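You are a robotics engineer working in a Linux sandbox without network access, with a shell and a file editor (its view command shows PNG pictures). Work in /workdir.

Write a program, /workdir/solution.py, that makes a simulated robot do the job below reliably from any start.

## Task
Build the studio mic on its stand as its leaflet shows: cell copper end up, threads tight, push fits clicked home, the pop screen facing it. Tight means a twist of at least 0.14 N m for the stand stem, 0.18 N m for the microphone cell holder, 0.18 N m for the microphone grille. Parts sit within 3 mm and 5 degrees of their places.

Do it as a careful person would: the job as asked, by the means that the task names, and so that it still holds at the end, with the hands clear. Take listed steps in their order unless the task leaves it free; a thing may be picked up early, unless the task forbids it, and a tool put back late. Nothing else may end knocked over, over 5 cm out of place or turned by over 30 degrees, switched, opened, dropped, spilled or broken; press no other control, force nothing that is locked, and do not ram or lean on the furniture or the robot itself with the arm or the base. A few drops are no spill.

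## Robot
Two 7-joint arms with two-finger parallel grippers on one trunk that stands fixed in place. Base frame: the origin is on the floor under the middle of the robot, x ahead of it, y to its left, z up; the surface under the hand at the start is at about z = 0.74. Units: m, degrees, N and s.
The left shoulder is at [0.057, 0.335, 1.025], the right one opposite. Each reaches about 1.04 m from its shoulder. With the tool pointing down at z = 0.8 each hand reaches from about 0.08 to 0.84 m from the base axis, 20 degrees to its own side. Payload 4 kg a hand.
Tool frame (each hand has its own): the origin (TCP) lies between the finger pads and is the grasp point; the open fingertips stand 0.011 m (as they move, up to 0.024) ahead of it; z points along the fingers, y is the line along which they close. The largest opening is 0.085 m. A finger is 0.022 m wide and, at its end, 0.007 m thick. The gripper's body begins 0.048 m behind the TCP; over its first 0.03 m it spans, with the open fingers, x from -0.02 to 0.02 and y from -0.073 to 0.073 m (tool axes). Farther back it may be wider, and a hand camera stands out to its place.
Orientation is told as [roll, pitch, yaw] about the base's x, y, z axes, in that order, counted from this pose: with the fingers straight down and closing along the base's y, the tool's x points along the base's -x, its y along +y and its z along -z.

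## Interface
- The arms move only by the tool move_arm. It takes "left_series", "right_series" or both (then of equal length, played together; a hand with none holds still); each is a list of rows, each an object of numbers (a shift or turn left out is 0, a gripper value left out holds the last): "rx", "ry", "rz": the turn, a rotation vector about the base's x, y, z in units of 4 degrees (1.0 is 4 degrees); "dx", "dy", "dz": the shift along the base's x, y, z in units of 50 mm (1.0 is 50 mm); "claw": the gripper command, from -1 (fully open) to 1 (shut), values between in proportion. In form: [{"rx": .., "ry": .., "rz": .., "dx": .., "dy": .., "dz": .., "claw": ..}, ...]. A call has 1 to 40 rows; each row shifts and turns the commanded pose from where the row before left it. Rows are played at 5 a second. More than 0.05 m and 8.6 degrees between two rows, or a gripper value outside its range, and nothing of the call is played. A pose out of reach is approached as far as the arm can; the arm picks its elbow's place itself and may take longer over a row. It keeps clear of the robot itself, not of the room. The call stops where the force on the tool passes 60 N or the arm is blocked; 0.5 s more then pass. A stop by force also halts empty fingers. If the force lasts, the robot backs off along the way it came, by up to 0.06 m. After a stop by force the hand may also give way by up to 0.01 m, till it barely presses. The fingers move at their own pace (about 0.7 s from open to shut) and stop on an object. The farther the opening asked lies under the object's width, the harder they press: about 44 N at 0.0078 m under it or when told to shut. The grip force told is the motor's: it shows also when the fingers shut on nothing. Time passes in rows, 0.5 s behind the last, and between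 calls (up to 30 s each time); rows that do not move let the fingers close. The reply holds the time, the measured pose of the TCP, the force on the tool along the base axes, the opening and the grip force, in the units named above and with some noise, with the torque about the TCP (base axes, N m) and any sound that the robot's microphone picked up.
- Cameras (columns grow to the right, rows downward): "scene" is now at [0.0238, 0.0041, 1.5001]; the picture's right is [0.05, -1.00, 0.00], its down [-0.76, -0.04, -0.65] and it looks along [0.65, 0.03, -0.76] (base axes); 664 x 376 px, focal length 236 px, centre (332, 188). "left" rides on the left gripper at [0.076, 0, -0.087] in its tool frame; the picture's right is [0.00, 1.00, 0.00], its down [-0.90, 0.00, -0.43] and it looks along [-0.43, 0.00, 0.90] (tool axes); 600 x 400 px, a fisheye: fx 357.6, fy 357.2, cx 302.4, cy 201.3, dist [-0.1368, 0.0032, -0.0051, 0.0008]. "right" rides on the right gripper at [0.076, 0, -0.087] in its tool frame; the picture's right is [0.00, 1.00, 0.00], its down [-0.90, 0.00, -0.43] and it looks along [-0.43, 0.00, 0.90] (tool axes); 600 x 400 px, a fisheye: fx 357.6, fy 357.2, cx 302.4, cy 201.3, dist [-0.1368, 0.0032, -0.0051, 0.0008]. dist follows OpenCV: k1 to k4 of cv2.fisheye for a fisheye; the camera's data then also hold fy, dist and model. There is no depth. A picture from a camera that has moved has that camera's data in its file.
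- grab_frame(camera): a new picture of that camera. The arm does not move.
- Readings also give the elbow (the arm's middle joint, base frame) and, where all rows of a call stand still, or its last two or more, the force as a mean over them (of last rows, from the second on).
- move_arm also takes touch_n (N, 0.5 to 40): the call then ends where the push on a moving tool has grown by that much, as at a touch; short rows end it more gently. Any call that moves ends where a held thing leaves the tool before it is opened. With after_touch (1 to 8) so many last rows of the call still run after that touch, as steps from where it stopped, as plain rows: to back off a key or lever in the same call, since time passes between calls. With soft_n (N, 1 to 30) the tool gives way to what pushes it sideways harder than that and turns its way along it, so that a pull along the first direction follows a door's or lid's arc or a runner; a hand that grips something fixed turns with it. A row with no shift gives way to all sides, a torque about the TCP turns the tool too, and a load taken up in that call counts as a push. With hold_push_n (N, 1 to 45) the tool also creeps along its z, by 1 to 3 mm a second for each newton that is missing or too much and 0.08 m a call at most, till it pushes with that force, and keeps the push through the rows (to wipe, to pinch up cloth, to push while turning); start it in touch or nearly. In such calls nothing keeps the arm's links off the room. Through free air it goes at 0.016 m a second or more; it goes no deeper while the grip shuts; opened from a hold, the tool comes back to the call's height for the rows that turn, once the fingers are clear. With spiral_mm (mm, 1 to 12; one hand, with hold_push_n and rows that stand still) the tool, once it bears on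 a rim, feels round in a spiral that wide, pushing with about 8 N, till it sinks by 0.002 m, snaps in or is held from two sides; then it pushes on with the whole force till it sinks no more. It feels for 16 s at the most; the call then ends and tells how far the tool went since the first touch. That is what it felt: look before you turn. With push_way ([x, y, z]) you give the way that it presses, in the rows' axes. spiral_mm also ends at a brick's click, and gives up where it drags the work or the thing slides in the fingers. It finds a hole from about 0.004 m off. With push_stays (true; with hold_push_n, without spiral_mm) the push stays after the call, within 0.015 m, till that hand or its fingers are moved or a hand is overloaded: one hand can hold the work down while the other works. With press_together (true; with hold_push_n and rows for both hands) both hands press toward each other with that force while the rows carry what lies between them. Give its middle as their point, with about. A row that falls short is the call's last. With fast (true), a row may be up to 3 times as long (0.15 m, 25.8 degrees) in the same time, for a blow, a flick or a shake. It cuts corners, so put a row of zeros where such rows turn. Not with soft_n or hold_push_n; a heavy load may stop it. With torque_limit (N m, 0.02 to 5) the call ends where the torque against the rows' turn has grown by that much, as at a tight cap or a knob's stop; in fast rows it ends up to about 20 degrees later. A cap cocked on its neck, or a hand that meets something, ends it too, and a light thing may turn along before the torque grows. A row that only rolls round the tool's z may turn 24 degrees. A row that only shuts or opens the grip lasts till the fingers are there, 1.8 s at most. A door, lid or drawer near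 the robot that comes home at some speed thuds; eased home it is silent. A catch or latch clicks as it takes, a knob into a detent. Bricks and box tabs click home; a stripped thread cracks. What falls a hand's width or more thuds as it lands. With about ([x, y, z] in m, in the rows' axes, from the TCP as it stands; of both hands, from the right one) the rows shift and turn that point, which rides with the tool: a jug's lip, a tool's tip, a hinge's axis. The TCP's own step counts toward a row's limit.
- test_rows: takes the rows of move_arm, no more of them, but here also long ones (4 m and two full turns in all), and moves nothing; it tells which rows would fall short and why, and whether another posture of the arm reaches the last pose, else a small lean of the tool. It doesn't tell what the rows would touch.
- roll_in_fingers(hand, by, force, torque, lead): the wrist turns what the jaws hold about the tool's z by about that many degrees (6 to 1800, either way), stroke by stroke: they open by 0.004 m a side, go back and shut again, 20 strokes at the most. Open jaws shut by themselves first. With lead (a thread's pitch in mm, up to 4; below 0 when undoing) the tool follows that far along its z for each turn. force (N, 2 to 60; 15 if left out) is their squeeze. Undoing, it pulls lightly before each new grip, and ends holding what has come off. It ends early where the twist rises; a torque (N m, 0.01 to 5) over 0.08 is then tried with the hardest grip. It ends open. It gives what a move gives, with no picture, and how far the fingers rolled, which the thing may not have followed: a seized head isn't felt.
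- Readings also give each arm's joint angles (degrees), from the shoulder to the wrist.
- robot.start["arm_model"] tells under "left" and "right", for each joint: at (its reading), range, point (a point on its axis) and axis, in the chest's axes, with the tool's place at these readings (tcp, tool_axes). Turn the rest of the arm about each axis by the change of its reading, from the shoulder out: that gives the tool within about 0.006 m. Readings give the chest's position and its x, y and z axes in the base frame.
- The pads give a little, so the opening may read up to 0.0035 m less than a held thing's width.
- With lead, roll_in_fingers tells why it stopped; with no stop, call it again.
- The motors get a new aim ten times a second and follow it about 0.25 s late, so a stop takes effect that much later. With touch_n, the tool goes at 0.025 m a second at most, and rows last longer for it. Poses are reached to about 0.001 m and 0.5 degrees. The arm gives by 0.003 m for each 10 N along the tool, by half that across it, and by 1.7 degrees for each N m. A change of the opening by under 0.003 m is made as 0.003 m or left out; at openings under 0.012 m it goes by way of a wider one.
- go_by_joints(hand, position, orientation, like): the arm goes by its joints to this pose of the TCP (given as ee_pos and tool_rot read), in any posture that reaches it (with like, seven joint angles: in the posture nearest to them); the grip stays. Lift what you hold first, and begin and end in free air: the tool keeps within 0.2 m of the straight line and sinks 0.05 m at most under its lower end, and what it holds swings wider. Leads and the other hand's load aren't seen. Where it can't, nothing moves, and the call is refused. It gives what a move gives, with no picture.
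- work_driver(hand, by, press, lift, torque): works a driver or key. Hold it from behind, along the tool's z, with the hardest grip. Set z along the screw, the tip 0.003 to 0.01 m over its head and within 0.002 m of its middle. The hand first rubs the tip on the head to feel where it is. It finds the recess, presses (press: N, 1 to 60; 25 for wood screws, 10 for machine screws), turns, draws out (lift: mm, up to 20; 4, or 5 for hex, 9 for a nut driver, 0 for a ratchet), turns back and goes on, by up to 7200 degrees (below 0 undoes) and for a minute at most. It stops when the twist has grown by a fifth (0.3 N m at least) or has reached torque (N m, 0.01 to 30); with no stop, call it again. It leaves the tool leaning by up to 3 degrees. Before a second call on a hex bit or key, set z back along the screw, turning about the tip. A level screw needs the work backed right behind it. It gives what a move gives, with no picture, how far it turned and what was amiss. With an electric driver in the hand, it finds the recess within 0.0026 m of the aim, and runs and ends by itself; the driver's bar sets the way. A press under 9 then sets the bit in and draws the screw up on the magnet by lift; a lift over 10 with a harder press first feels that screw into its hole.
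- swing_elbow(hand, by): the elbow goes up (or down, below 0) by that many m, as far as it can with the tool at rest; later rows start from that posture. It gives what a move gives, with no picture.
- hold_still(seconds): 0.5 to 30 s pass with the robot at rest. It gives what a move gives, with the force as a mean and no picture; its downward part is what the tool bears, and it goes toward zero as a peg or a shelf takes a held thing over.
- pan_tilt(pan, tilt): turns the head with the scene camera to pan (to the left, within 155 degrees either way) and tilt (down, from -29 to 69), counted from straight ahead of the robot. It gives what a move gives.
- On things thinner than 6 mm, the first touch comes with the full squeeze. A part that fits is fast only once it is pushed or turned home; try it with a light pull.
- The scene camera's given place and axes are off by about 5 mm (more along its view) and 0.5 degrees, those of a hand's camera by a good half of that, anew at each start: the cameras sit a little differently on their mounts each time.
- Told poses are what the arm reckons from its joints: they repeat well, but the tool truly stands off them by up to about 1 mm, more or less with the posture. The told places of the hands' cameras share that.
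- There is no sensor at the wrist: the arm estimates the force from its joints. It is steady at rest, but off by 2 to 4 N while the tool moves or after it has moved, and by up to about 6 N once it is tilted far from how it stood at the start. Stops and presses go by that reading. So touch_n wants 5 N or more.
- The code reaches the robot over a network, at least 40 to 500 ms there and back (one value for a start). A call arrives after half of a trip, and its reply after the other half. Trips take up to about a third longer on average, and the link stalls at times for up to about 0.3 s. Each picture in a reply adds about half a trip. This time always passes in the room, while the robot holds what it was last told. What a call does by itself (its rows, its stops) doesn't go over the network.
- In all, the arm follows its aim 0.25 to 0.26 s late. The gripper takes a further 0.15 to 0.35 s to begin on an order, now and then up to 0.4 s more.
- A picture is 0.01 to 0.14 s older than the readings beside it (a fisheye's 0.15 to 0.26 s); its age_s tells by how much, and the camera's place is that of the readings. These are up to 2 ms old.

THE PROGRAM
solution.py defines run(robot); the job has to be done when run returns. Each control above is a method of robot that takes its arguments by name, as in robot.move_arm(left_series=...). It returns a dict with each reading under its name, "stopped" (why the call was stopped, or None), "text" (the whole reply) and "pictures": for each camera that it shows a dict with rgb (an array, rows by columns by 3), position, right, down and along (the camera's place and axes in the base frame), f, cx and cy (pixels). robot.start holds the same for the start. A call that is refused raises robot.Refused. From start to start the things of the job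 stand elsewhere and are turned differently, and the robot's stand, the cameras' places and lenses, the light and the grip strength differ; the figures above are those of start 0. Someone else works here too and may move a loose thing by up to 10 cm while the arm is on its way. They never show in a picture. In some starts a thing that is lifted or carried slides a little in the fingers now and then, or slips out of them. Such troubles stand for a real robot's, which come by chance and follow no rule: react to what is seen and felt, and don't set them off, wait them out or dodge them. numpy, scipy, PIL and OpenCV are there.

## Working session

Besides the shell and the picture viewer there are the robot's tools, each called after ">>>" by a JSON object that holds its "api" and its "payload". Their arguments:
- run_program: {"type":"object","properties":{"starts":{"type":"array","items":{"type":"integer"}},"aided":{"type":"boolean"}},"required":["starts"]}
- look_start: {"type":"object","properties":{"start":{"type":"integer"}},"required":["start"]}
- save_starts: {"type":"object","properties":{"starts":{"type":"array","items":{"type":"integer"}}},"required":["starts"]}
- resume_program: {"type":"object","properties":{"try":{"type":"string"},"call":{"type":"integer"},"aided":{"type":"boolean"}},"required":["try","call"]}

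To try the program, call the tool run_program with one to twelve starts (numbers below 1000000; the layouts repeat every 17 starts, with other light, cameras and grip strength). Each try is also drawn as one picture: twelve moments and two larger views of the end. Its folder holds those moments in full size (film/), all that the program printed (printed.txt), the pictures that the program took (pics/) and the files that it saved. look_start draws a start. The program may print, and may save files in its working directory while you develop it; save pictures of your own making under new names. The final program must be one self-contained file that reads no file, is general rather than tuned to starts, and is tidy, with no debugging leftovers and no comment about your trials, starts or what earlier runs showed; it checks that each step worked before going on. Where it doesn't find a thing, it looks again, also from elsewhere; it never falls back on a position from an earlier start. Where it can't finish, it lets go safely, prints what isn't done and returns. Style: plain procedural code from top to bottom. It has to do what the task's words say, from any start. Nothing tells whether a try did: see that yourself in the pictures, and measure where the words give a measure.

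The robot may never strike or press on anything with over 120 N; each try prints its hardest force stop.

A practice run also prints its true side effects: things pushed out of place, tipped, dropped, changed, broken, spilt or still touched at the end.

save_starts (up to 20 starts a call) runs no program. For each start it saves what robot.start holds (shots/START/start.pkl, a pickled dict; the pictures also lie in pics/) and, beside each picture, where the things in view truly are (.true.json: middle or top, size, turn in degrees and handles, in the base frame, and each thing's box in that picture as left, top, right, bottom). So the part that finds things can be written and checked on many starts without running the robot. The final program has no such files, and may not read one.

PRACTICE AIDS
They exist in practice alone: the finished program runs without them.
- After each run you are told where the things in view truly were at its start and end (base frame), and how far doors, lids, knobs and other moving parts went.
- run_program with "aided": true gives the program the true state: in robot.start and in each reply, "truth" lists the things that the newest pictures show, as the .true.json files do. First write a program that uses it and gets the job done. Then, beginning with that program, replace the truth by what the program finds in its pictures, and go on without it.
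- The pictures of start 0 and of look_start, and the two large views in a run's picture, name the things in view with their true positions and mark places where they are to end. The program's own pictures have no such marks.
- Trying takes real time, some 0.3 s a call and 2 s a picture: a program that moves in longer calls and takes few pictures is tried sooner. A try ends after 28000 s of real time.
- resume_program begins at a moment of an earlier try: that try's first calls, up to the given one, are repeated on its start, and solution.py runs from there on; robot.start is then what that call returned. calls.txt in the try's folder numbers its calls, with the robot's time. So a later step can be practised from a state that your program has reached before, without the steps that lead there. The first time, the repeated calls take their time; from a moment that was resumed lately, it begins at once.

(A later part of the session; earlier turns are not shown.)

>>> {"api": "run_program", "payload": {"starts": [221,222,225,227,228,229]}}

```text
start 221: the program ran to its end; ended at 1499 s after 728 calls; force stops 0; side effects: none; picture: runs/088_start221/film.png
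truly, at the start (base frame, m): microphone stand base middle [0.561, 0.104, 0.755], turned -88.0 degrees; brass spacer middle [0.689, 0.064, 0.744], turned 156.0 degrees; orange rubber damper middle [0.748, 0.077, 0.744], turned -108.0 degrees; copper-topped cell middle [0.664, 0.394, 0.765], turned 29.0 degrees; red trim ring middle [0.655, 0.254, 0.744], turned 38.0 degrees; yellow foam liner middle [0.584, 0.227, 0.754], turned 160.0 degrees; stand stem middle [0.519, -0.021, 0.753], turned 119.0 degrees; microphone cell holder middle [0.861, 0.36, 0.761], turned 172.0 degrees; blue microphone sleeve middle [0.696, -0.053, 0.773], turned -95.0 degrees; microphone preamplifier middle [0.674, 0.165, 0.759], turned -3.0 degrees; microphone capsule middle [0.455, -0.078, 0.751], turned -41.0 degrees; microphone grille middle [0.614, -0.149, 0.763], turned -72.0 degrees; pop screen middle [0.776, 0.31, 0.855], turned -94.0 degrees; brass thumb nut middle [0.645, -0.557, 0.895], turned -90.0 degrees; valve guard middle [0.645, -0.46, 0.881], turned -90.0 degrees; valve middle [0.645, -0.51, 0.828], turned -90.0 degrees
truly, at the end (base frame, m): microphone stand base middle [0.54, 0.102, 0.755], turned -89.0 degrees; brass spacer middle [0.54, 0.102, 0.784], turned 148.0 degrees; orange rubber damper middle [0.54, 0.102, 0.792], turned -71.0 degrees; red trim ring middle [0.54, 0.102, 0.89], turned -115.0 degrees; stand stem middle [0.54, 0.102, 0.782], turned 62.0 degrees; microphone cell holder middle [0.54, 0.102, 0.826], turned 31.0 degrees; blue microphone sleeve middle [0.54, 0.102, 0.847], turned -81.0 degrees; microphone grille middle [0.54, 0.102, 0.918], turned -38.0 degrees; pop screen middle [0.494, 0.101, 0.861], turned 91.0 degrees; brass thumb nut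 middle [0.645, -0.363, 0.895], turned -90.0 degrees; valve guard middle [0.645, -0.46, 0.881], turned -90.0 degrees; brass thumb nut middle [0.645, -0.557, 0.895], turned -90.0 degrees
the hands could not be parked: the right hand has no free way
the microphone is built

start 222: the program ran to its end; ended at 1718 s after 932 calls; force stops 0; side effects: none; picture: runs/088_start222/film.png
truly, at the start (base frame, m): microphone stand base middle [0.696, 0.018, 0.755], turned -175.0 degrees; brass spacer middle [0.508, 0.121, 0.744], turned 94.0 degrees; orange rubber damper middle [0.499, -0.036, 0.744], turned 42.0 degrees; copper-topped cell middle [0.445, 0.071, 0.765], turned 93.0 degrees; red trim ring middle [0.575, 0.335, 0.744], turned -94.0 degrees; yellow foam liner middle [0.473, 0.203, 0.754], turned -74.0 degrees; stand stem middle [0.71, -0.096, 0.753], turned 138.0 degrees; microphone cell holder middle [0.699, -0.175, 0.761], turned -176.0 degrees; blue microphone sleeve middle [0.44, -0.144, 0.761], turned 70.0 degrees; microphone preamplifier middle [0.674, 0.251, 0.759], turned 159.0 degrees; microphone capsule middle [0.584, 0.012, 0.751], turned 110.0 degrees; microphone grille middle [0.38, 0.013, 0.763], turned -143.0 degrees; pop screen middle [0.594, 0.215, 0.855], turned -86.0 degrees; brass thumb nut middle [0.595, -0.463, 0.895], turned -90.0 degrees
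truly, at the end (base frame, m): microphone stand base middle [0.624, -0.003, 0.755], turned 179.0 degrees; red trim ring middle [0.624, -0.003, 0.89], turned 90.0 degrees; stand stem middle [0.624, -0.003, 0.782], turned -55.0 degrees; microphone cell holder middle [0.624, -0.003, 0.826], turned 22.0 degrees; blue microphone sleeve middle [0.624, -0.003, 0.847], turned 115.0 degrees; microphone preamplifier middle [0.624, -0.003, 0.894], turned 29.0 degrees; microphone grille middle [0.624, -0.003, 0.918], turned 118.0 degrees; pop screen middle [0.625, 0.043, 0.861], turned 0.0 degrees; brass thumb nut middle [0.595, -0.463, 0.895], turned -90.0 degrees; valve guard middle [0.595, -0.56, 0.881], turned -90.0 degrees; valve middle [0.595, -0.51, 0.828], turned -90.0 degrees; valve middle [0.595, -0.56, 0.828], turned -90.0 degrees; brass thumb nut middle [0.595, -0.657, 0.895], turned -90.0 degrees; valve middle [0.595, -0.61, 0.828], turned -90.0 degrees; valve amplifier volume knob middle [0.55, -0.648, 0.767], turned to 0.0 degrees (shut -135.0, open 135.0); peg board middle [0.595, 0.191, 0.754], turned -85.0 degrees
truly, parts that move: valve amplifier volume knob turns from -135 (shut) to 135 (open) degrees: 0 at the start, 0 to 0 on the way, 0 at the end
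base: the fingers did not get hold of the capsule
the microphone is built

start 225: the program ran to its end; ended at 1713 s after 904 calls; force stops 0; side effects: none; picture: runs/088_start225/film.png
truly, at the start (base frame, m): microphone stand base middle [0.637, 0.02, 0.755], turned -90.0 degrees; brass spacer middle [0.509, 0.235, 0.744], turned -144.0 degrees; orange rubber damper middle [0.537, -0.155, 0.744], turned -88.0 degrees; copper-topped cell middle [0.442, -0.011, 0.765], turned -128.0 degrees; red trim ring middle [0.679, 0.294, 0.744], turned -179.0 degrees; yellow foam liner middle [0.366, -0.115, 0.754], turned -102.0 degrees; stand stem middle [0.726, -0.088, 0.753], turned -154.0 degrees; microphone cell holder middle [0.409, 0.075, 0.761], turned -103.0 degrees; blue microphone sleeve middle [0.495, 0.13, 0.761], turned -28.0 degrees; microphone preamplifier middle [0.499, 0.028, 0.759], turned 126.0 degrees; microphone capsule middle [0.489, -0.089, 0.751], turned 103.0 degrees; microphone grille middle [0.617, -0.119, 0.763], turned 21.0 degrees; pop screen middle [0.649, 0.202, 0.855], turned -98.0 degrees; peg board middle [0.646, 0.178, 0.754], turned -98.0 degrees; brass thumb nut middle [0.595, -0.463, 0.895], turned -90.0 degrees
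truly, at the end (base frame, m): microphone stand base middle [0.605, 0.02, 0.755], turned -90.0 degrees; red trim ring middle [0.605, 0.019, 0.89], turned -27.0 degrees; stand stem middle [0.605, 0.02, 0.782], turned 34.0 degrees; microphone cell holder middle [0.605, 0.02, 0.826], turned 38.0 degrees; blue microphone sleeve middle [0.605, 0.02, 0.847], turned 31.0 degrees; microphone preamplifier middle [0.605, 0.02, 0.893], turned 15.0 degrees; microphone grille middle [0.605, 0.02, 0.918], turned -1.0 degrees; pop screen middle [0.559, 0.019, 0.861], turned 90.0 degrees; brass thumb nut middle [0.595, -0.463, 0.895], turned -90.0 degrees; valve guard middle [0.595, -0.56, 0.881], turned -90.0 degrees; valve middle [0.595, -0.51, 0.828], turned -90.0 degrees; valve middle [0.595, -0.56, 0.828], turned -90.0 degrees; brass thumb nut middle [0.595, -0.657, 0.895], turned -90.0 degrees; valve middle [0.595, -0.61, 0.828], turned -90.0 degrees; valve amplifier volume knob middle [0.55, -0.648, 0.767], turned to 0.0 degrees (shut -135.0, open 135.0); valve amplifier middle [0.627, -0.56, 0.82], turned -90.0 degrees
truly, parts that move: valve amplifier volume knob turns from -135 (shut) to 135 (open) degrees: 0 at the start, 0 to 0 on the way, 0 at the end
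spacer: the fingers did not get hold of the spacer
the microphone is built

start 227: the program ran to its end; ended at 2019 s after 854 calls; force stops 0; side effects: none; picture: runs/088_start227/film.png
truly, at the start (base frame, m): microphone stand base middle [0.651, 0.081, 0.755], turned -88.0 degrees; brass spacer middle [0.578, -0.049, 0.744], turned 173.0 degrees; orange rubber damper middle [0.437, -0.028, 0.744], turned 148.0 degrees; copper-topped cell middle [0.599, 0.355, 0.765], turned 125.0 degrees; red trim ring middle [0.688, 0.385, 0.744], turned -140.0 degrees; yellow foam liner middle [0.699, -0.05, 0.754], turned -34.0 degrees; stand stem middle [0.706, -0.134, 0.753], turned 128.0 degrees; microphone cell holder middle [0.613, 0.232, 0.761], turned -87.0 degrees; blue microphone sleeve middle [0.538, 0.153, 0.761], turned -16.0 degrees; microphone preamplifier middle [0.538, 0.329, 0.759], turned 10.0 degrees; microphone capsule middle [0.434, -0.148, 0.751], turned 122.0 degrees; microphone grille middle [0.594, -0.2, 0.763], turned -6.0 degrees; pop screen middle [0.703, 0.251, 0.855], turned -84.0 degrees; peg board middle [0.706, 0.226, 0.754], turned -84.0 degrees; brass thumb nut middle [0.595, -0.413, 0.895], turned -90.0 degrees
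truly, at the end (base frame, m): microphone stand base middle [0.588, 0.051, 0.755], turned -95.0 degrees; red trim ring middle [0.588, 0.051, 0.89], turned 59.0 degrees; stand stem middle [0.588, 0.051, 0.782], turned 111.0 degrees; microphone cell holder middle [0.588, 0.051, 0.826], turned 45.0 degrees; blue microphone sleeve middle [0.588, 0.051, 0.847], turned 50.0 degrees; microphone preamplifier middle [0.588, 0.051, 0.893], turned -85.0 degrees; microphone grille middle [0.588, 0.051, 0.918], turned 9.0 degrees; pop screen middle [0.542, 0.055, 0.861], turned -94.0 degrees; brass thumb nut middle [0.595, -0.413, 0.895], turned -90.0 degrees; valve guard middle [0.595, -0.51, 0.881], turned -90.0 degrees; brass thumb nut middle [0.595, -0.607, 0.895], turned -90.0 degrees; valve middle [0.595, -0.46, 0.828], turned -90.0 degrees; valve middle [0.595, -0.51, 0.828], turned -90.0 degrees; valve middle [0.595, -0.56, 0.828], turned -90.0 degrees; valve amplifier volume knob middle [0.55, -0.598, 0.767], turned to 0.0 degrees (shut -135.0, open 135.0); valve amplifier middle [0.627, -0.51, 0.82], turned -90.0 degrees
truly, parts that move: valve amplifier volume knob turns from -135 (shut) to 135 (open) degrees: 0 at the start, 0 to 0 on the way, 0 at the end
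the microphone is built

start 228: the program ran to its end; ended at 1923 s after 1100 calls; force stops 0; side effects: none; picture: runs/088_start228/film.png
truly, at the start (base frame, m): microphone stand base middle [0.665, 0.073, 0.755], turned -102.0 degrees; brass spacer middle [0.572, 0.381, 0.744], turned -59.0 degrees; orange rubber damper middle [0.532, 0.09, 0.744], turned -12.0 degrees; copper-topped cell middle [0.447, 0.107, 0.765], turned 83.0 degrees; red trim ring middle [0.625, 0.214, 0.744], turned 26.0 degrees; yellow foam liner middle [0.439, 0.175, 0.754], turned 10.0 degrees; stand stem middle [0.683, -0.096, 0.753], turned 29.0 degrees; microphone cell holder middle [0.58, 0.293, 0.761], turned 22.0 degrees; blue microphone sleeve middle [0.529, 0.183, 0.761], turned -57.0 degrees; microphone preamplifier middle [0.457, -0.017, 0.759], turned -136.0 degrees; microphone capsule middle [0.393, -0.025, 0.751], turned -143.0 degrees; microphone grille middle [0.614, -0.194, 0.763], turned 41.0 degrees; pop screen middle [0.701, 0.259, 0.855], turned -91.0 degrees; peg board middle [0.701, 0.234, 0.754], turned -91.0 degrees; brass thumb nut middle [0.595, -0.413, 0.895], turned -90.0 degrees; orange tray middle [0.677, -0.3, 0.754], turned -90.0 degrees
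truly, at the end (base frame, m): microphone stand base middle [0.61, 0.018, 0.755], turned -99.0 degrees; red trim ring middle [0.61, 0.018, 0.89], turned -35.0 degrees; stand stem middle [0.61, 0.018, 0.782], turned 96.0 degrees; microphone cell holder middle [0.61, 0.018, 0.826], turned 176.0 degrees; blue microphone sleeve middle [0.61, 0.018, 0.847], turned 146.0 degrees; microphone preamplifier middle [0.61, 0.018, 0.893], turned 102.0 degrees; microphone grille middle [0.61, 0.018, 0.918], turned 34.0 degrees; pop screen middle [0.564, 0.025, 0.861], turned -98.0 degrees; brass thumb nut middle [0.595, -0.413, 0.895], turned -90.0 degrees; valve guard middle [0.595, -0.51, 0.881], turned -90.0 degrees; brass thumb nut middle [0.595, -0.607, 0.895], turned -90.0 degrees; valve middle [0.595, -0.46, 0.828], turned -90.0 degrees; valve middle [0.595, -0.51, 0.828], turned -90.0 degrees; valve middle [0.595, -0.56, 0.828], turned -90.0 degrees; valve amplifier volume knob middle [0.55, -0.598, 0.767], turned to 0.0 degrees (shut -135.0, open 135.0); valve amplifier middle [0.627, -0.51, 0.82], turned -90.0 degrees
truly, parts that move: valve amplifier volume knob turns from -135 (shut) to 135 (open) degrees: 0 at the start, 0 to 0 on the way, 0 at the end
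sleeve: the fingers did not get hold of the sleeve
a push fit has popped under the grille
the microphone is built

start 229: the program ran to its end; ended at 1632 s after 827 calls; force stops 0; side effects: none; picture: runs/088_start229/film.png
truly, at the start (base frame, m): microphone stand base middle [0.432, -0.208, 0.755], turned 107.0 degrees; brass spacer middle [0.66, 0.005, 0.744], turned 14.0 degrees; orange rubber damper middle [0.543, -0.046, 0.744], turned 75.0 degrees; copper-topped cell middle [0.536, 0.133, 0.765], turned -96.0 degrees; red trim ring middle [0.471, 0.054, 0.744], turned -137.0 degrees; yellow foam liner middle [0.717, -0.004, 0.754], turned 36.0 degrees; stand stem middle [0.751, -0.091, 0.753], turned 104.0 degrees; microphone cell holder middle [0.427, 0.19, 0.761], turned 40.0 degrees; blue microphone sleeve middle [0.62, 0.143, 0.761], turned -46.0 degrees; microphone preamplifier middle [0.575, 0.231, 0.759], turned 30.0 degrees; microphone capsule middle [0.62, -0.109, 0.751], turned 40.0 degrees; microphone grille middle [0.698, -0.245, 0.763], turned -143.0 degrees; pop screen middle [0.726, 0.223, 0.855], turned -80.0 degrees; brass thumb nut middle [0.645, -0.463, 0.895], turned -90.0 degrees; valve middle [0.645, -0.51, 0.828], turned -90.0 degrees; valve guard middle [0.645, -0.56, 0.881], turned -90.0 degrees
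truly, at the end (base frame, m): microphone stand base middle [0.419, -0.187, 0.755], turned 104.0 degrees; orange rubber damper middle [0.418, -0.186, 0.792], turned 66.0 degrees; red trim ring middle [0.419, -0.187, 0.89], turned 16.0 degrees; stand stem middle [0.419, -0.187, 0.782], turned -153.0 degrees; microphone cell holder middle [0.419, -0.187, 0.826], turned 175.0 degrees; blue microphone sleeve middle [0.419, -0.187, 0.847], turned 7.0 degrees; microphone preamplifier middle [0.419, -0.187, 0.893], turned -117.0 degrees; microphone grille middle [0.419, -0.187, 0.918], turned -114.0 degrees; pop screen middle [0.463, -0.175, 0.861], turned 103.0 degrees; brass thumb nut middle [0.645, -0.463, 0.895], turned -90.0 degrees; valve guard middle [0.645, -0.56, 0.881], turned -90.0 degrees; valve middle [0.645, -0.51, 0.828], turned -90.0 degrees; valve middle [0.645, -0.56, 0.828], turned -90.0 degrees; brass thumb nut middle [0.645, -0.657, 0.895], turned -90.0 degrees; valve middle [0.645, -0.61, 0.828], turned -90.0 degrees
stem: the fingers did not get hold of the stem
the microphone is built
```

View /workdir/runs/088_start221/film.png

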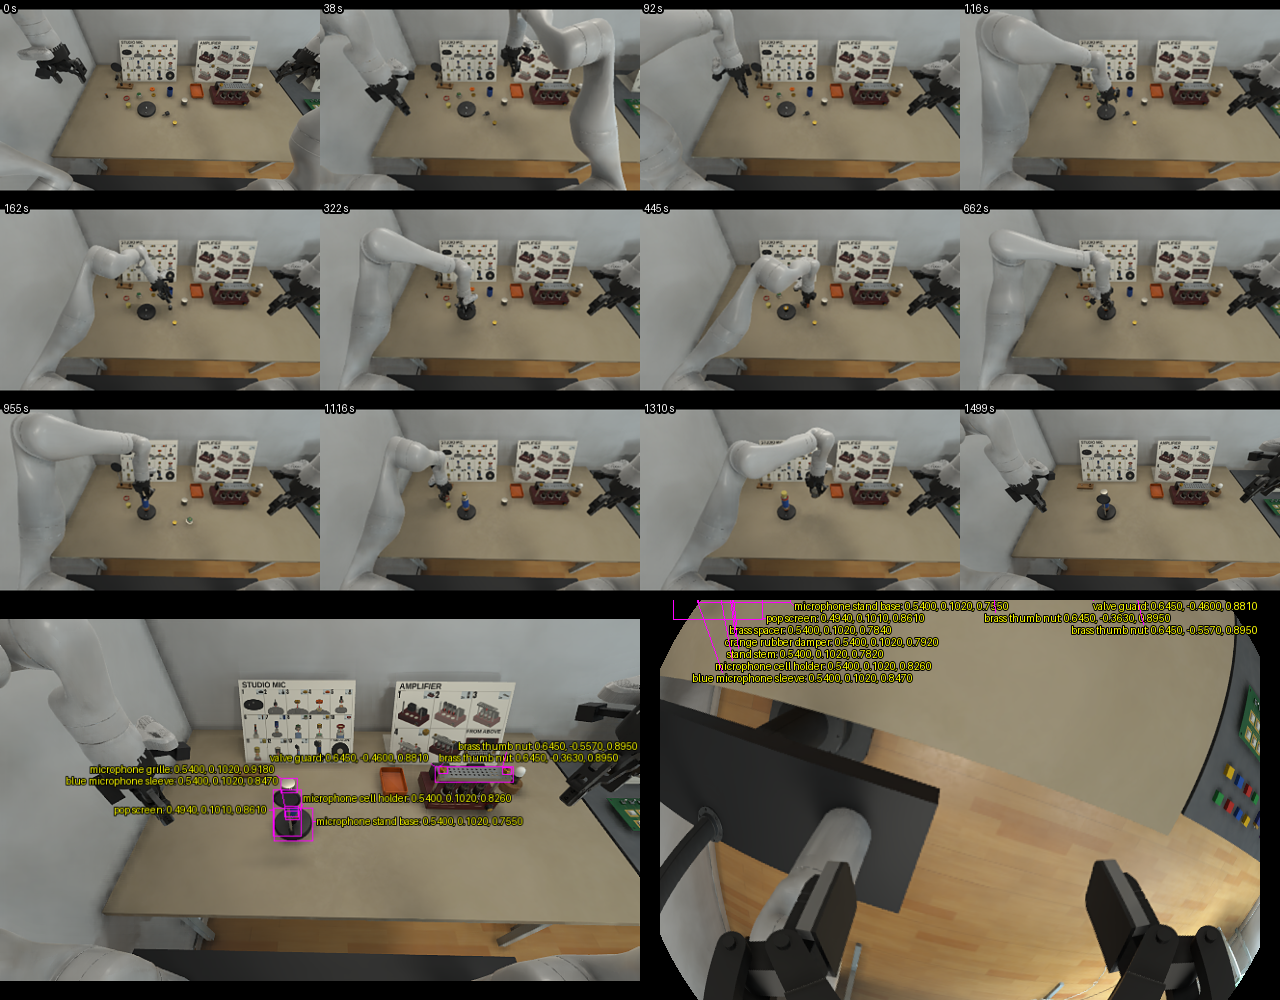

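```bash
cd /workdir && tail -12 runs/088_start221/calls.txt | cut -c1-300 && grep -n "parked" -B25 -A12 solution.py | head -90
```

```text
717 1485.0 s move_arm
718 1487.7 s move_arm
719 1488.5 s move_arm
720 1489.7 s move_arm
721 1491.0 s move_arm
722 1492.0 s hold_still
723 1492.2 s grab_frame
724 1494.0 s move_arm
725 1495.6 s move_arm
726 1496.7 s move_arm
727 1497.8 s move_arm
728 1498.8 s move_arm
850-# ---------------------------------------------------------------- planning
851-
852-def other_hand(hand):
853-    return 'left' if hand == 'right' else 'right'
854-
855-
856-def load_of(hand):
857-    return HELD['thing'] if HELD.get('hand') == hand else None
858-
859-
860-def load_points(held):
861-    return [solid_points(thing, 7) for thing in ([held, disc_of(held)] if 'face' in held else [held])]
862-
863-
864-def hand_body(opening, held=None):
865-    """Points that fill the hand and what it holds, and boxes round them, in the tool frame."""
866-    spacings = [7] * 4 + [12] * 5 + [20, 14, 20, 28]
867-    blocks = [box_points(box, spacing * MM) for box, spacing in zip(hand_boxes(opening), spacings)]
868-    blocks += load_points(held) if held else []
869-    return np.vstack(blocks), np.array([(block.min(0), block.max(0)) for block in blocks])
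870-
871-
872-def strain(hand, poses):
873-    """How near the arm is to its limits at these poses: 0 is at ease, and 1 is out of reach."""
874-    wrist, elbow, (twist, bend, roll) = arm_posture(hand, poses)
875:    span, parked = length(wrist - SHOULDER[hand]), PARK[other_hand(hand)][:2]
876-    return np.max([ramp(span, 0.68, 0.729), ramp(span, 0.36, 0.29), ramp(bend, 45, 22), ramp(bend, 105, 114),
877-                   ramp(abs(twist), 110, 160), ramp(abs(roll), 110, 165), ramp(wrist[:, 0], 0.27, 0.19),
878:                   ramp(length(wrist[:, :2] - parked), 0.3, 0.22), ramp(length(poses[:, :2] - parked), 0.26, 0.2),
879-                   ramp(ROOM['wall'] - elbow[:, 1], 0.13, 0.08), ramp(ROOM['wall'] - wrist[:, 1], 0.11, 0.065)], axis=0)
880-
881-
882-def along(way):
883-    """Closely spaced poses on the straight lines between these."""
884-    return np.vstack([np.linspace(a, b, 2 + int(length(b[:3] - a[:3]) / 0.012 + length(b[3:] - a[3:]) / 6))
885-                      for a, b in zip(way, way[1:])])
886-
887-
888-def is_clear(poses, body, room, allowance=0.0):
889-    axes, (points, boxes), margin = tool_axes(poses), body, room['margin'] - allowance
890-    points = poses[:, None, :3] + points @ axes.transpose(0, 2, 1)
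--
901-    ways = [np.array([start, goal])]
902-    for _ in range(300):
903-        way = np.array([start, start, goal, goal])
904-        way[1:3, :2] += chance.choice([0, 0, 0.3], (2, 1)) * [[1], [-1]] * (goal - start)[:2]
905-        way[1:3, :2] += chance.choice([0, 1], (2, 1)) * chance.normal([-0.03, 0], 0.08, (2, 2))
906-        way[1:3, 2] = np.maximum(way[1:3, 2], chance.uniform(0.85, 1.06))
907-        way[1:3, 3:5] *= chance.choice([0, 1], (2, 1))
908-        way[1:3, 5] = start[5] + np.sort(chance.choice([0, 0, 0.3, 0.7, 1, 1], 2)) * (goal - start)[5]
909-        ways.append(way)
910-    weights = [1, 1, 1, 1e-3, 1e-3, 3e-4]
911-    return sorted(ways, key=lambda way: length(np.diff(way, axis=0) * weights).sum() + 0.01 * len(way))
912-
913-
914-def find_way(hand, start, goal, body):
915-    ways = detours(start, goal)
916-    for room in obstacles():
917-        if is_clear(np.array([start, goal]), body, room, MM):
918-            for way in ways:
919-                poses = along(way)[2:-1]
920-                if not len(poses) or strain(hand, poses).max() < 1 and is_clear(poses, body, room, MM):
921-                    return list(way[1:])
922-    return []
923-
924-
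925-def travel(hand, goal):
926:    """Takes a hand to a pose round whatever is in the way, once the other hand is parked."""
927-    other = other_hand(hand)
928-    if goal is not PARK[hand] and length((pose_now(other) - PARK[other])[:3]) > 0.02:
929-        travel(other, PARK[other])
930-    body = hand_body(opening_now(hand), load_of(hand))
931-    for _ in range(3):
932-        if not is_clear(pose_now(hand)[None], body, obstacles()[-1], MM):
933-            rise(hand, 0.025)
934-    way = find_way(hand, pose_now(hand), unwound(hand, goal), body)
935-    if not way:
936-        raise RuntimeError(f'the {hand} hand has no free way')
937-    NOW['haven'].pop(hand, None)
938-    for pose in way:
--
1841-
1842-
1843-def give_up():
1844-    """Frees the hands; a part for which no free spot is found is lowered till it bears on something."""
1845-    try:
1846-        recover()
1847-    finally:
1848-        if HELD:
1849-            hand = HELD['hand']
```

View /workdir/runs/088_start228/film.png

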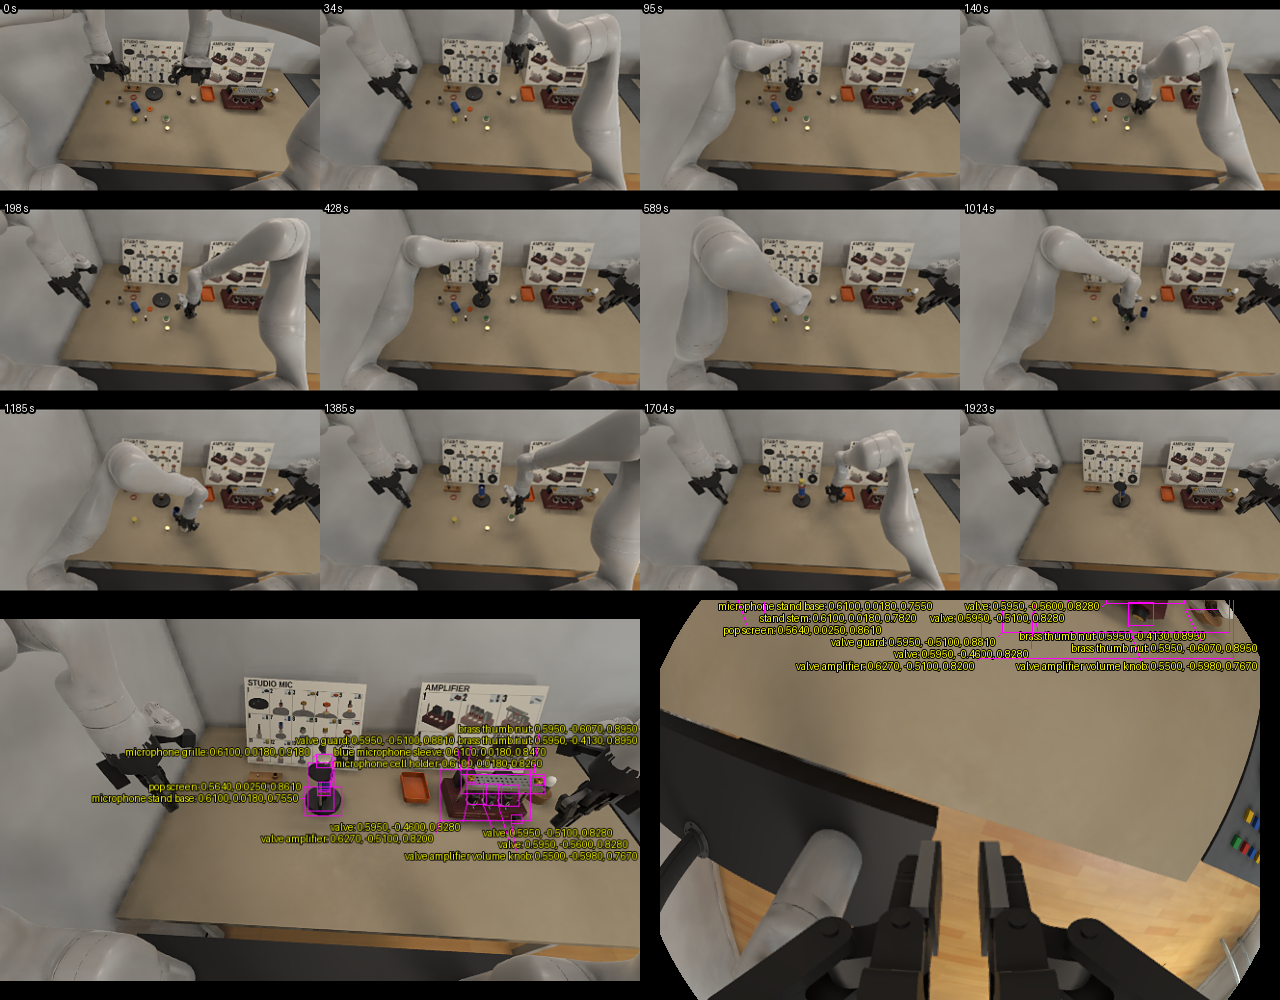

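```bash
cd /workdir && sed -n 1560,1868p solution.py
```

```text
def take_ring_off(hand):
    """A ring that hangs askew on the stand goes back to the table; a hard pull would take the preamp along."""
    ring = make_thing('ring', point_on(THINGS['base'], PARTS['ring']['seat']))
    set_opening(hand, RING_WIDTH + 18 * MM)
    start = np.r_[ring['foot'] + UP * (fingertip(RING_WIDTH) + 4 * MM), pose_now(hand)[3:]]
    steer(hand, start)
    del THINGS['ring']
    close_on(hand, 'ring', RING_WIDTH)
    if any(wring(hand, start, lift * MM, touch_n=10) for lift in (3, 4, 5, 6)):
        set_opening(hand, RING_WIDTH + 18 * MM)
        raise RuntimeError('the ring is jammed')
    held = make_thing('ring', UP * (fingertip(RING_WIDTH) + MM), -UP)
    HELD.update(hand=hand, name='ring', width=RING_WIDTH, thing=held, back=UP * 0.05)
    lift_out()
    put_down()


def try_sleeve():
    """The sleeve's ends look alike, but the preamp's catch lies less deep in the upper one."""
    for _ in range(4):
        if THINGS['sleeve'].get('right way up'):
            return
        grip_from_above('sleeve')
        if max(length((THINGS['sleeve']['foot'] - at) * FLAT) for at in SHOULDER.values()) > 0.665:
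            shift_part('sleeve')
        rim = line_up('preamp', 'sleeve')
        feel_in(rim, rim[2] - 3 * MM, rim[2] - 11 * MM)
        in_sleeve = pose_now(HELD['hand'])[2]
        rise(HELD['hand'], 0.04)
        depth = RINGS['sleeve'][0][1] - (in_sleeve - put_down()) / MM
        if 3.4 < depth < 5.35:
            THINGS['sleeve']['right way up'] = True
        elif 5.35 <= depth < 7:
            THINGS['sleeve'].update(foot=rim, axis=-UP)
    if not THINGS['sleeve'].get('right way up'):
        raise RuntimeError("the sleeve's upper end was not found")


def build(name):
    """Puts a part on the stand, fastens it, and feels that it is home."""
    part = PARTS[name]
    if name not in THINGS:
        hand, proud = feel_top(name)
        if name == 'ring' and proud > 6 * MM:
            take_ring_off(hand)
        else:
            rise(hand, 0.04)
    if not is_set_on(name):
        if name == 'sleeve':
            try_sleeve()
        set_on(name)
    if 'twist' in part:
        screw_tight(name)
    if HELD and name == 'ring':
        wring_ring_down()
    if HELD:
        leave_on_stand()
    hand, proud = feel_top(name)
    for _ in range(3):
        if NOW['loose']:
            press_home(hand)
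        elif proud < 1.5 * MM:
            break
        elif name == 'ring' and proud > 6 * MM:
            take_ring_off(hand)
            raise RuntimeError('the ring had cocked')
        else:
            touch(hand, proud + 0.015, 7 if name == 'liner' else 25)
        rise_over(hand, THINGS[name])
        hand, proud = feel_top(name)
    rise_over(hand, THINGS[name], 45 * MM)
    if proud > 1.5 * MM or NOW['loose']:
        raise RuntimeError(f'the {name} is not home')
    del THINGS[name]
    rings = [(low + part['seat'], high + part['seat'], *rest) for low, high, *rest in RINGS[name]]
    THINGS['base']['rings'] = RINGS['base'] = sorted([*RINGS['base'], *rings], key=lambda ring: ring[1])


# ---------------------------------------------------------------- the base and the pop screen

def distance_to_line(points, start, end):
    way = (end - start) * FLAT
    share = np.clip(((points - start) * way).sum(-1) / (length(way) ** 2 + 1e-12), 0, 1)
    return length((points - start - way * share[..., None]) * FLAT)


def parts_in_way(start, end):
    return [name for name in PARTS if name in THINGS and name != 'screen' and length(end - start) > MM
            and distance_to_line(solid_points(THINGS[name], 12), start, end).min() < 70 * MM]


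def working_place():
    """The nearest place for the base at which both hands reach the stand and have room to roll."""
    start, cells = THINGS['base']['foot'], map_cells()[::3, ::3]
    low, tall = (cells[ROOM['heights'][::3, ::3] > height] for height in (0.015, 0.08))
    pin = NOW['pin']['foot'] - start
    best, lowest_cost = start, np.inf
    for shift in [np.zeros(3), *sorted(box_points([(-0.25, 0.15), (-0.2, 0.2), (0, 0)], 0.012), key=length)]:
        spot, spare = start + shift, 0.012 * shift.any()
        reaches = [spot - SHOULDER['right'], spot - SHOULDER['left'], spot + pin - SHOULDER['left']]
        if (length(shift) < lowest_cost and length(np.array(reaches) * FLAT).max() < 0.655 - spare and spot[0] > 0.4
                and length((spot - THINGS['disc']['foot']) * FLAT) > 0.14 + spare and length(tall - spot).min() > 0.13
                and (not spare or distance_to_line(low, start + unit(shift) * 0.01, spot).min() > 64 * MM)):
            cost = length(shift) + 0.04 * len(parts_in_way(start, spot))
            if cost < lowest_cost:
                best, lowest_cost = spot, cost
    return best


def slide_base(shift):
    """Drags the base along the table by its stud."""
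    grip = easiest(grips('base', THINGS['base'], {0: 0, 12: 1, -12: 1}), ['base'],
                   suits=lambda grip: ends_clear(grip, shift, 'base'))
    if not grip:
        raise RuntimeError('no hand gets at the base')
    take('base', grip)
    hand, start = grip['hand'], pose_now(grip['hand'])
    THINGS['base'] = held_now()
    HELD.clear()
    creep(hand, shifted(start, shift), 35)
    set_opening(hand, grip['opening'] + 20 * MM)
    for thing in (THINGS['base'], NOW['pin']):
        thing['foot'] = thing['foot'] + (pose_now(hand) - start)[:3] * FLAT
    rise(hand, 0.08)
    if not confirm('base', [look(hand)]):
        raise RuntimeError('the base did not follow the hand')


def place_base():
    """Brings the base to its working place, once the parts in its way are set aside."""
    for _ in range(3):
        start, end = THINGS['base']['foot'], working_place()
        ROOM['kept'] = distance_to_line(map_cells(), start, end) < 64 * MM
        if length(end - start) < MM:
            return
        for name in parts_in_way(start, end):
            shift_part(name)
        slide_base(end - start)


def pin_bearing():
    return bearing(NOW['pin']['foot'] - THINGS['base']['foot'])


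def screen_pose(held, foot, side):
    """The pose of a hand that holds the pop screen upright on this foot, with one side (0 or 180) to the stand."""
    across = unit(np.cross(held['axis'], held['face']))
    axes = turned(UP * (pin_bearing() + side)) @ [np.cross(across, held['axis']), across, held['axis']]
    return make_pose(foot - axes @ held['foot'], axes)


def beside_pin(hand, held):
    """The best way for this hand to hold the pop screen just outside the pin, or None."""
    options = []
    for side in (0, 180):
        pose = screen_pose(held, NOW['pin']['foot'] + UP * 25 * MM, side)
        if strain(hand, pose[None])[0] < 1:
            options += [dict(hand=hand, pose=shifted(pose, towards(pin_bearing() + turn) * gap), side=side,
                             opening=8 * MM, rise=MM, cost=abs(turn) / 60 - 50 * gap)
                        for turn in (0, 40, -40, 70, -70) for gap in (0.04, 0.02, 0.003)]
    return easiest(options, ['screen', 'disc'], held)


def take_screen():
    """Pinches the disc from above; fingers that close askew turn the pop screen on its foot."""
    for _ in range(3):
        if THINGS['screen']['axis'][2] < 0.9:
            shift_part('screen')
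    screen, options = THINGS['screen'], []
    for hand, side, askew, lean, spare in itertools.product(
            SIDE, (90, -90), (0, 20, -20, 35, -35, 45, -45), (0, 10, -10, 20, -20), (26, 14)):
        heading = bearing(screen['face']) + side + askew
        pose = np.r_[screen['foot'] + UP * (DISC_HEIGHT + 14 * MM), towards(heading - 90)[:2] * lean, heading]
        options.append(dict(hand=hand, pose=pose, by='disc', width=6 * MM, opening=(spare + 0.6 * abs(askew)) * MM,
                            held=dict(in_tool(screen, pose), face=np.array([0.0, 1.0, 0.0])),
                            cost=abs(askew) / 15 + abs(lean) / 10 - spare / 3, rise=0.055))
    grip = easiest(options, ['screen', 'disc'], suits=lambda grip: beside_pin(grip['hand'], grip['held']))
    if not grip or screen['axis'][2] < 0.9:
        raise RuntimeError('no hand gets at the pop screen')
    take('screen', grip)
    HELD['thing']['face'] = grip['held']['face']


def set_screen_on(hand):
    """Carries the pop screen to the base, sees how it hangs and where the pin is, and lowers it onto the pin."""
    beside = beside_pin(hand, HELD['thing'])
    if not beside:
        raise RuntimeError('the pin is out of reach')
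    travel(hand, beside['pose'])
    view, before = look(hand), held_now()
    screen = scan(scan(before, [view], 20 * FLAT), [view], 3 * FLAT)
    pads = before['foot'] + before['axis'] * length(HELD['thing']['foot'])
    screen['axis'] = unit(pads - screen['foot'])
    fit([screen], [view], (3, 3, 1, 0.5, 0.5, 1))
    HELD['thing'] = in_tool(screen, pose_now(hand))
    pin = confirm('base', [view], [screen]) and find_pin([view], pin_bearing(), 28)
    if not pin:
        raise RuntimeError('the pin is not where it was')
    NOW.update(pin=pin, loose=True)
    top = point_on(pin, RINGS['pin'][0][1])
    move(hand, unwound(hand, screen_pose(HELD['thing'], top + UP * 16 * MM, beside['side'])))
    feel_in(top, top[2] - 7 * MM, pin['foot'][2] - 10 * MM, 1.3 * MM)


def fit_screen():
    """Pushes the pop screen onto the base's pin, its disc facing the microphone."""
    on_pin = length(THINGS['screen']['foot'] - NOW['pin']['foot']) < 11 * MM
    take_screen()
    hand = HELD['hand']
    if not on_pin:
        lift_out()
        set_screen_on(hand)
    askew = wrap(2 * (pin_bearing() - bearing(held_now()['face']))) / 2
    if abs(askew) > 2:
        pose = pose_now(hand)
        move(hand, unwound(hand, make_pose(pose[:3], turned(UP * askew) @ tool_axes(pose))))
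    press_home(hand)
    if NOW['loose']:
        rise(hand, 0.04)
        raise RuntimeError('the pop screen did not click')
    ease_off(hand)
    THINGS.update(screen=held_now(), disc=disc_of(held_now()))
    let_go(8 * MM)
    rise(hand, 0.06)
    NOW['haven'].pop(hand)
    if not confirm('disc', [look(hand)]):
        raise RuntimeError('the pop screen is not to be seen on its pin')


# ---------------------------------------------------------------- the job

def begin(robot):
    NOW.update(robot.start, robot=robot, chance=np.random.default_rng(0), whim=0.0, loose=False, pin=None, haven={})
    MOUNT.update({hand: np.zeros(6) for hand in SIDE})
    ROOM.update(heights=np.zeros(MAP_SHAPE, np.float32), bulky=np.zeros(MAP_SHAPE, bool),
                kept=np.zeros(MAP_SHAPE, bool), wall=0.7)
    NOW['first views'] = [make_view(hand, robot.start['pictures'][hand]) for hand in SIDE]


def look_round():
    """Parks both hands and makes the first survey."""
    for hand in ('right', 'left'):
        aside = np.array([0.4, 0.29 * SIDE[hand], 1.09])
        roll = np.clip(SIDE[hand] * NOW[hand + '_joint angles'][6], -160, 160)
        go_untwisted(hand, np.r_[aside, 0, 0, bearing(aside - SHOULDER[hand]) - roll])
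        move(hand, PARK[hand])
    survey(NOW['first views'])


def recover():
    """Backs out of a step that went wrong, and finds everything anew."""
    NOW['whim'] += 0.4
    for hand in SIDE:
        if HELD.get('hand') != hand and NOW[hand + '_grip_force'] > 1:
            set_opening(hand, opening_now(hand) + 10 * MM)
        if hand in NOW['haven']:
            ease_off(hand)
            move(hand, NOW['haven'].pop(hand))
    if THINGS:
        try:
            if HELD:
                put_down(HELD['thing']['axis'][2] < -0.45)
        finally:
            survey()


def persist(name):
    """Does one step, with some more tries where it goes wrong; tells whether it is done."""
    step = {'survey': look_round, 'base': place_base, 'screen': fit_screen}.get(name, lambda: build(name))
    NOW['whim'] = 0.0
    for attempt in range(TRIES):
        try:
            if attempt:
                recover()
            step()
            return True
        except (RuntimeError, ValueError) as trouble:
            print(f'{name}: {trouble}')
        except KeyError as missing:
            print(f'{name}: the {missing} has not been found')
    return False


def give_up():
    """Frees the hands; a part for which no free spot is found is lowered till it bears on something."""
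    try:
        recover()
    finally:
        if HELD:
            hand = HELD['hand']
            touch(hand, pose_now(hand)[2] - TABLE)
            let_go()
            rise(hand, 0.1)


def run(robot):
    begin(robot)
    try:
        for name in ['survey', 'base', *PARTS]:
            if not persist(name):
                give_up()
                break
            BUILT.extend({name} & PARTS.keys())
        for hand in SIDE:
            travel(hand, PARK[hand])
    except (RuntimeError, ValueError, KeyError) as trouble:
        print(f'the hands could not be parked: {trouble}')
    missing = [name for name in PARTS if name not in BUILT]
    print('not fitted: ' + ', '.join(missing) if missing else 'the microphone is built')
```

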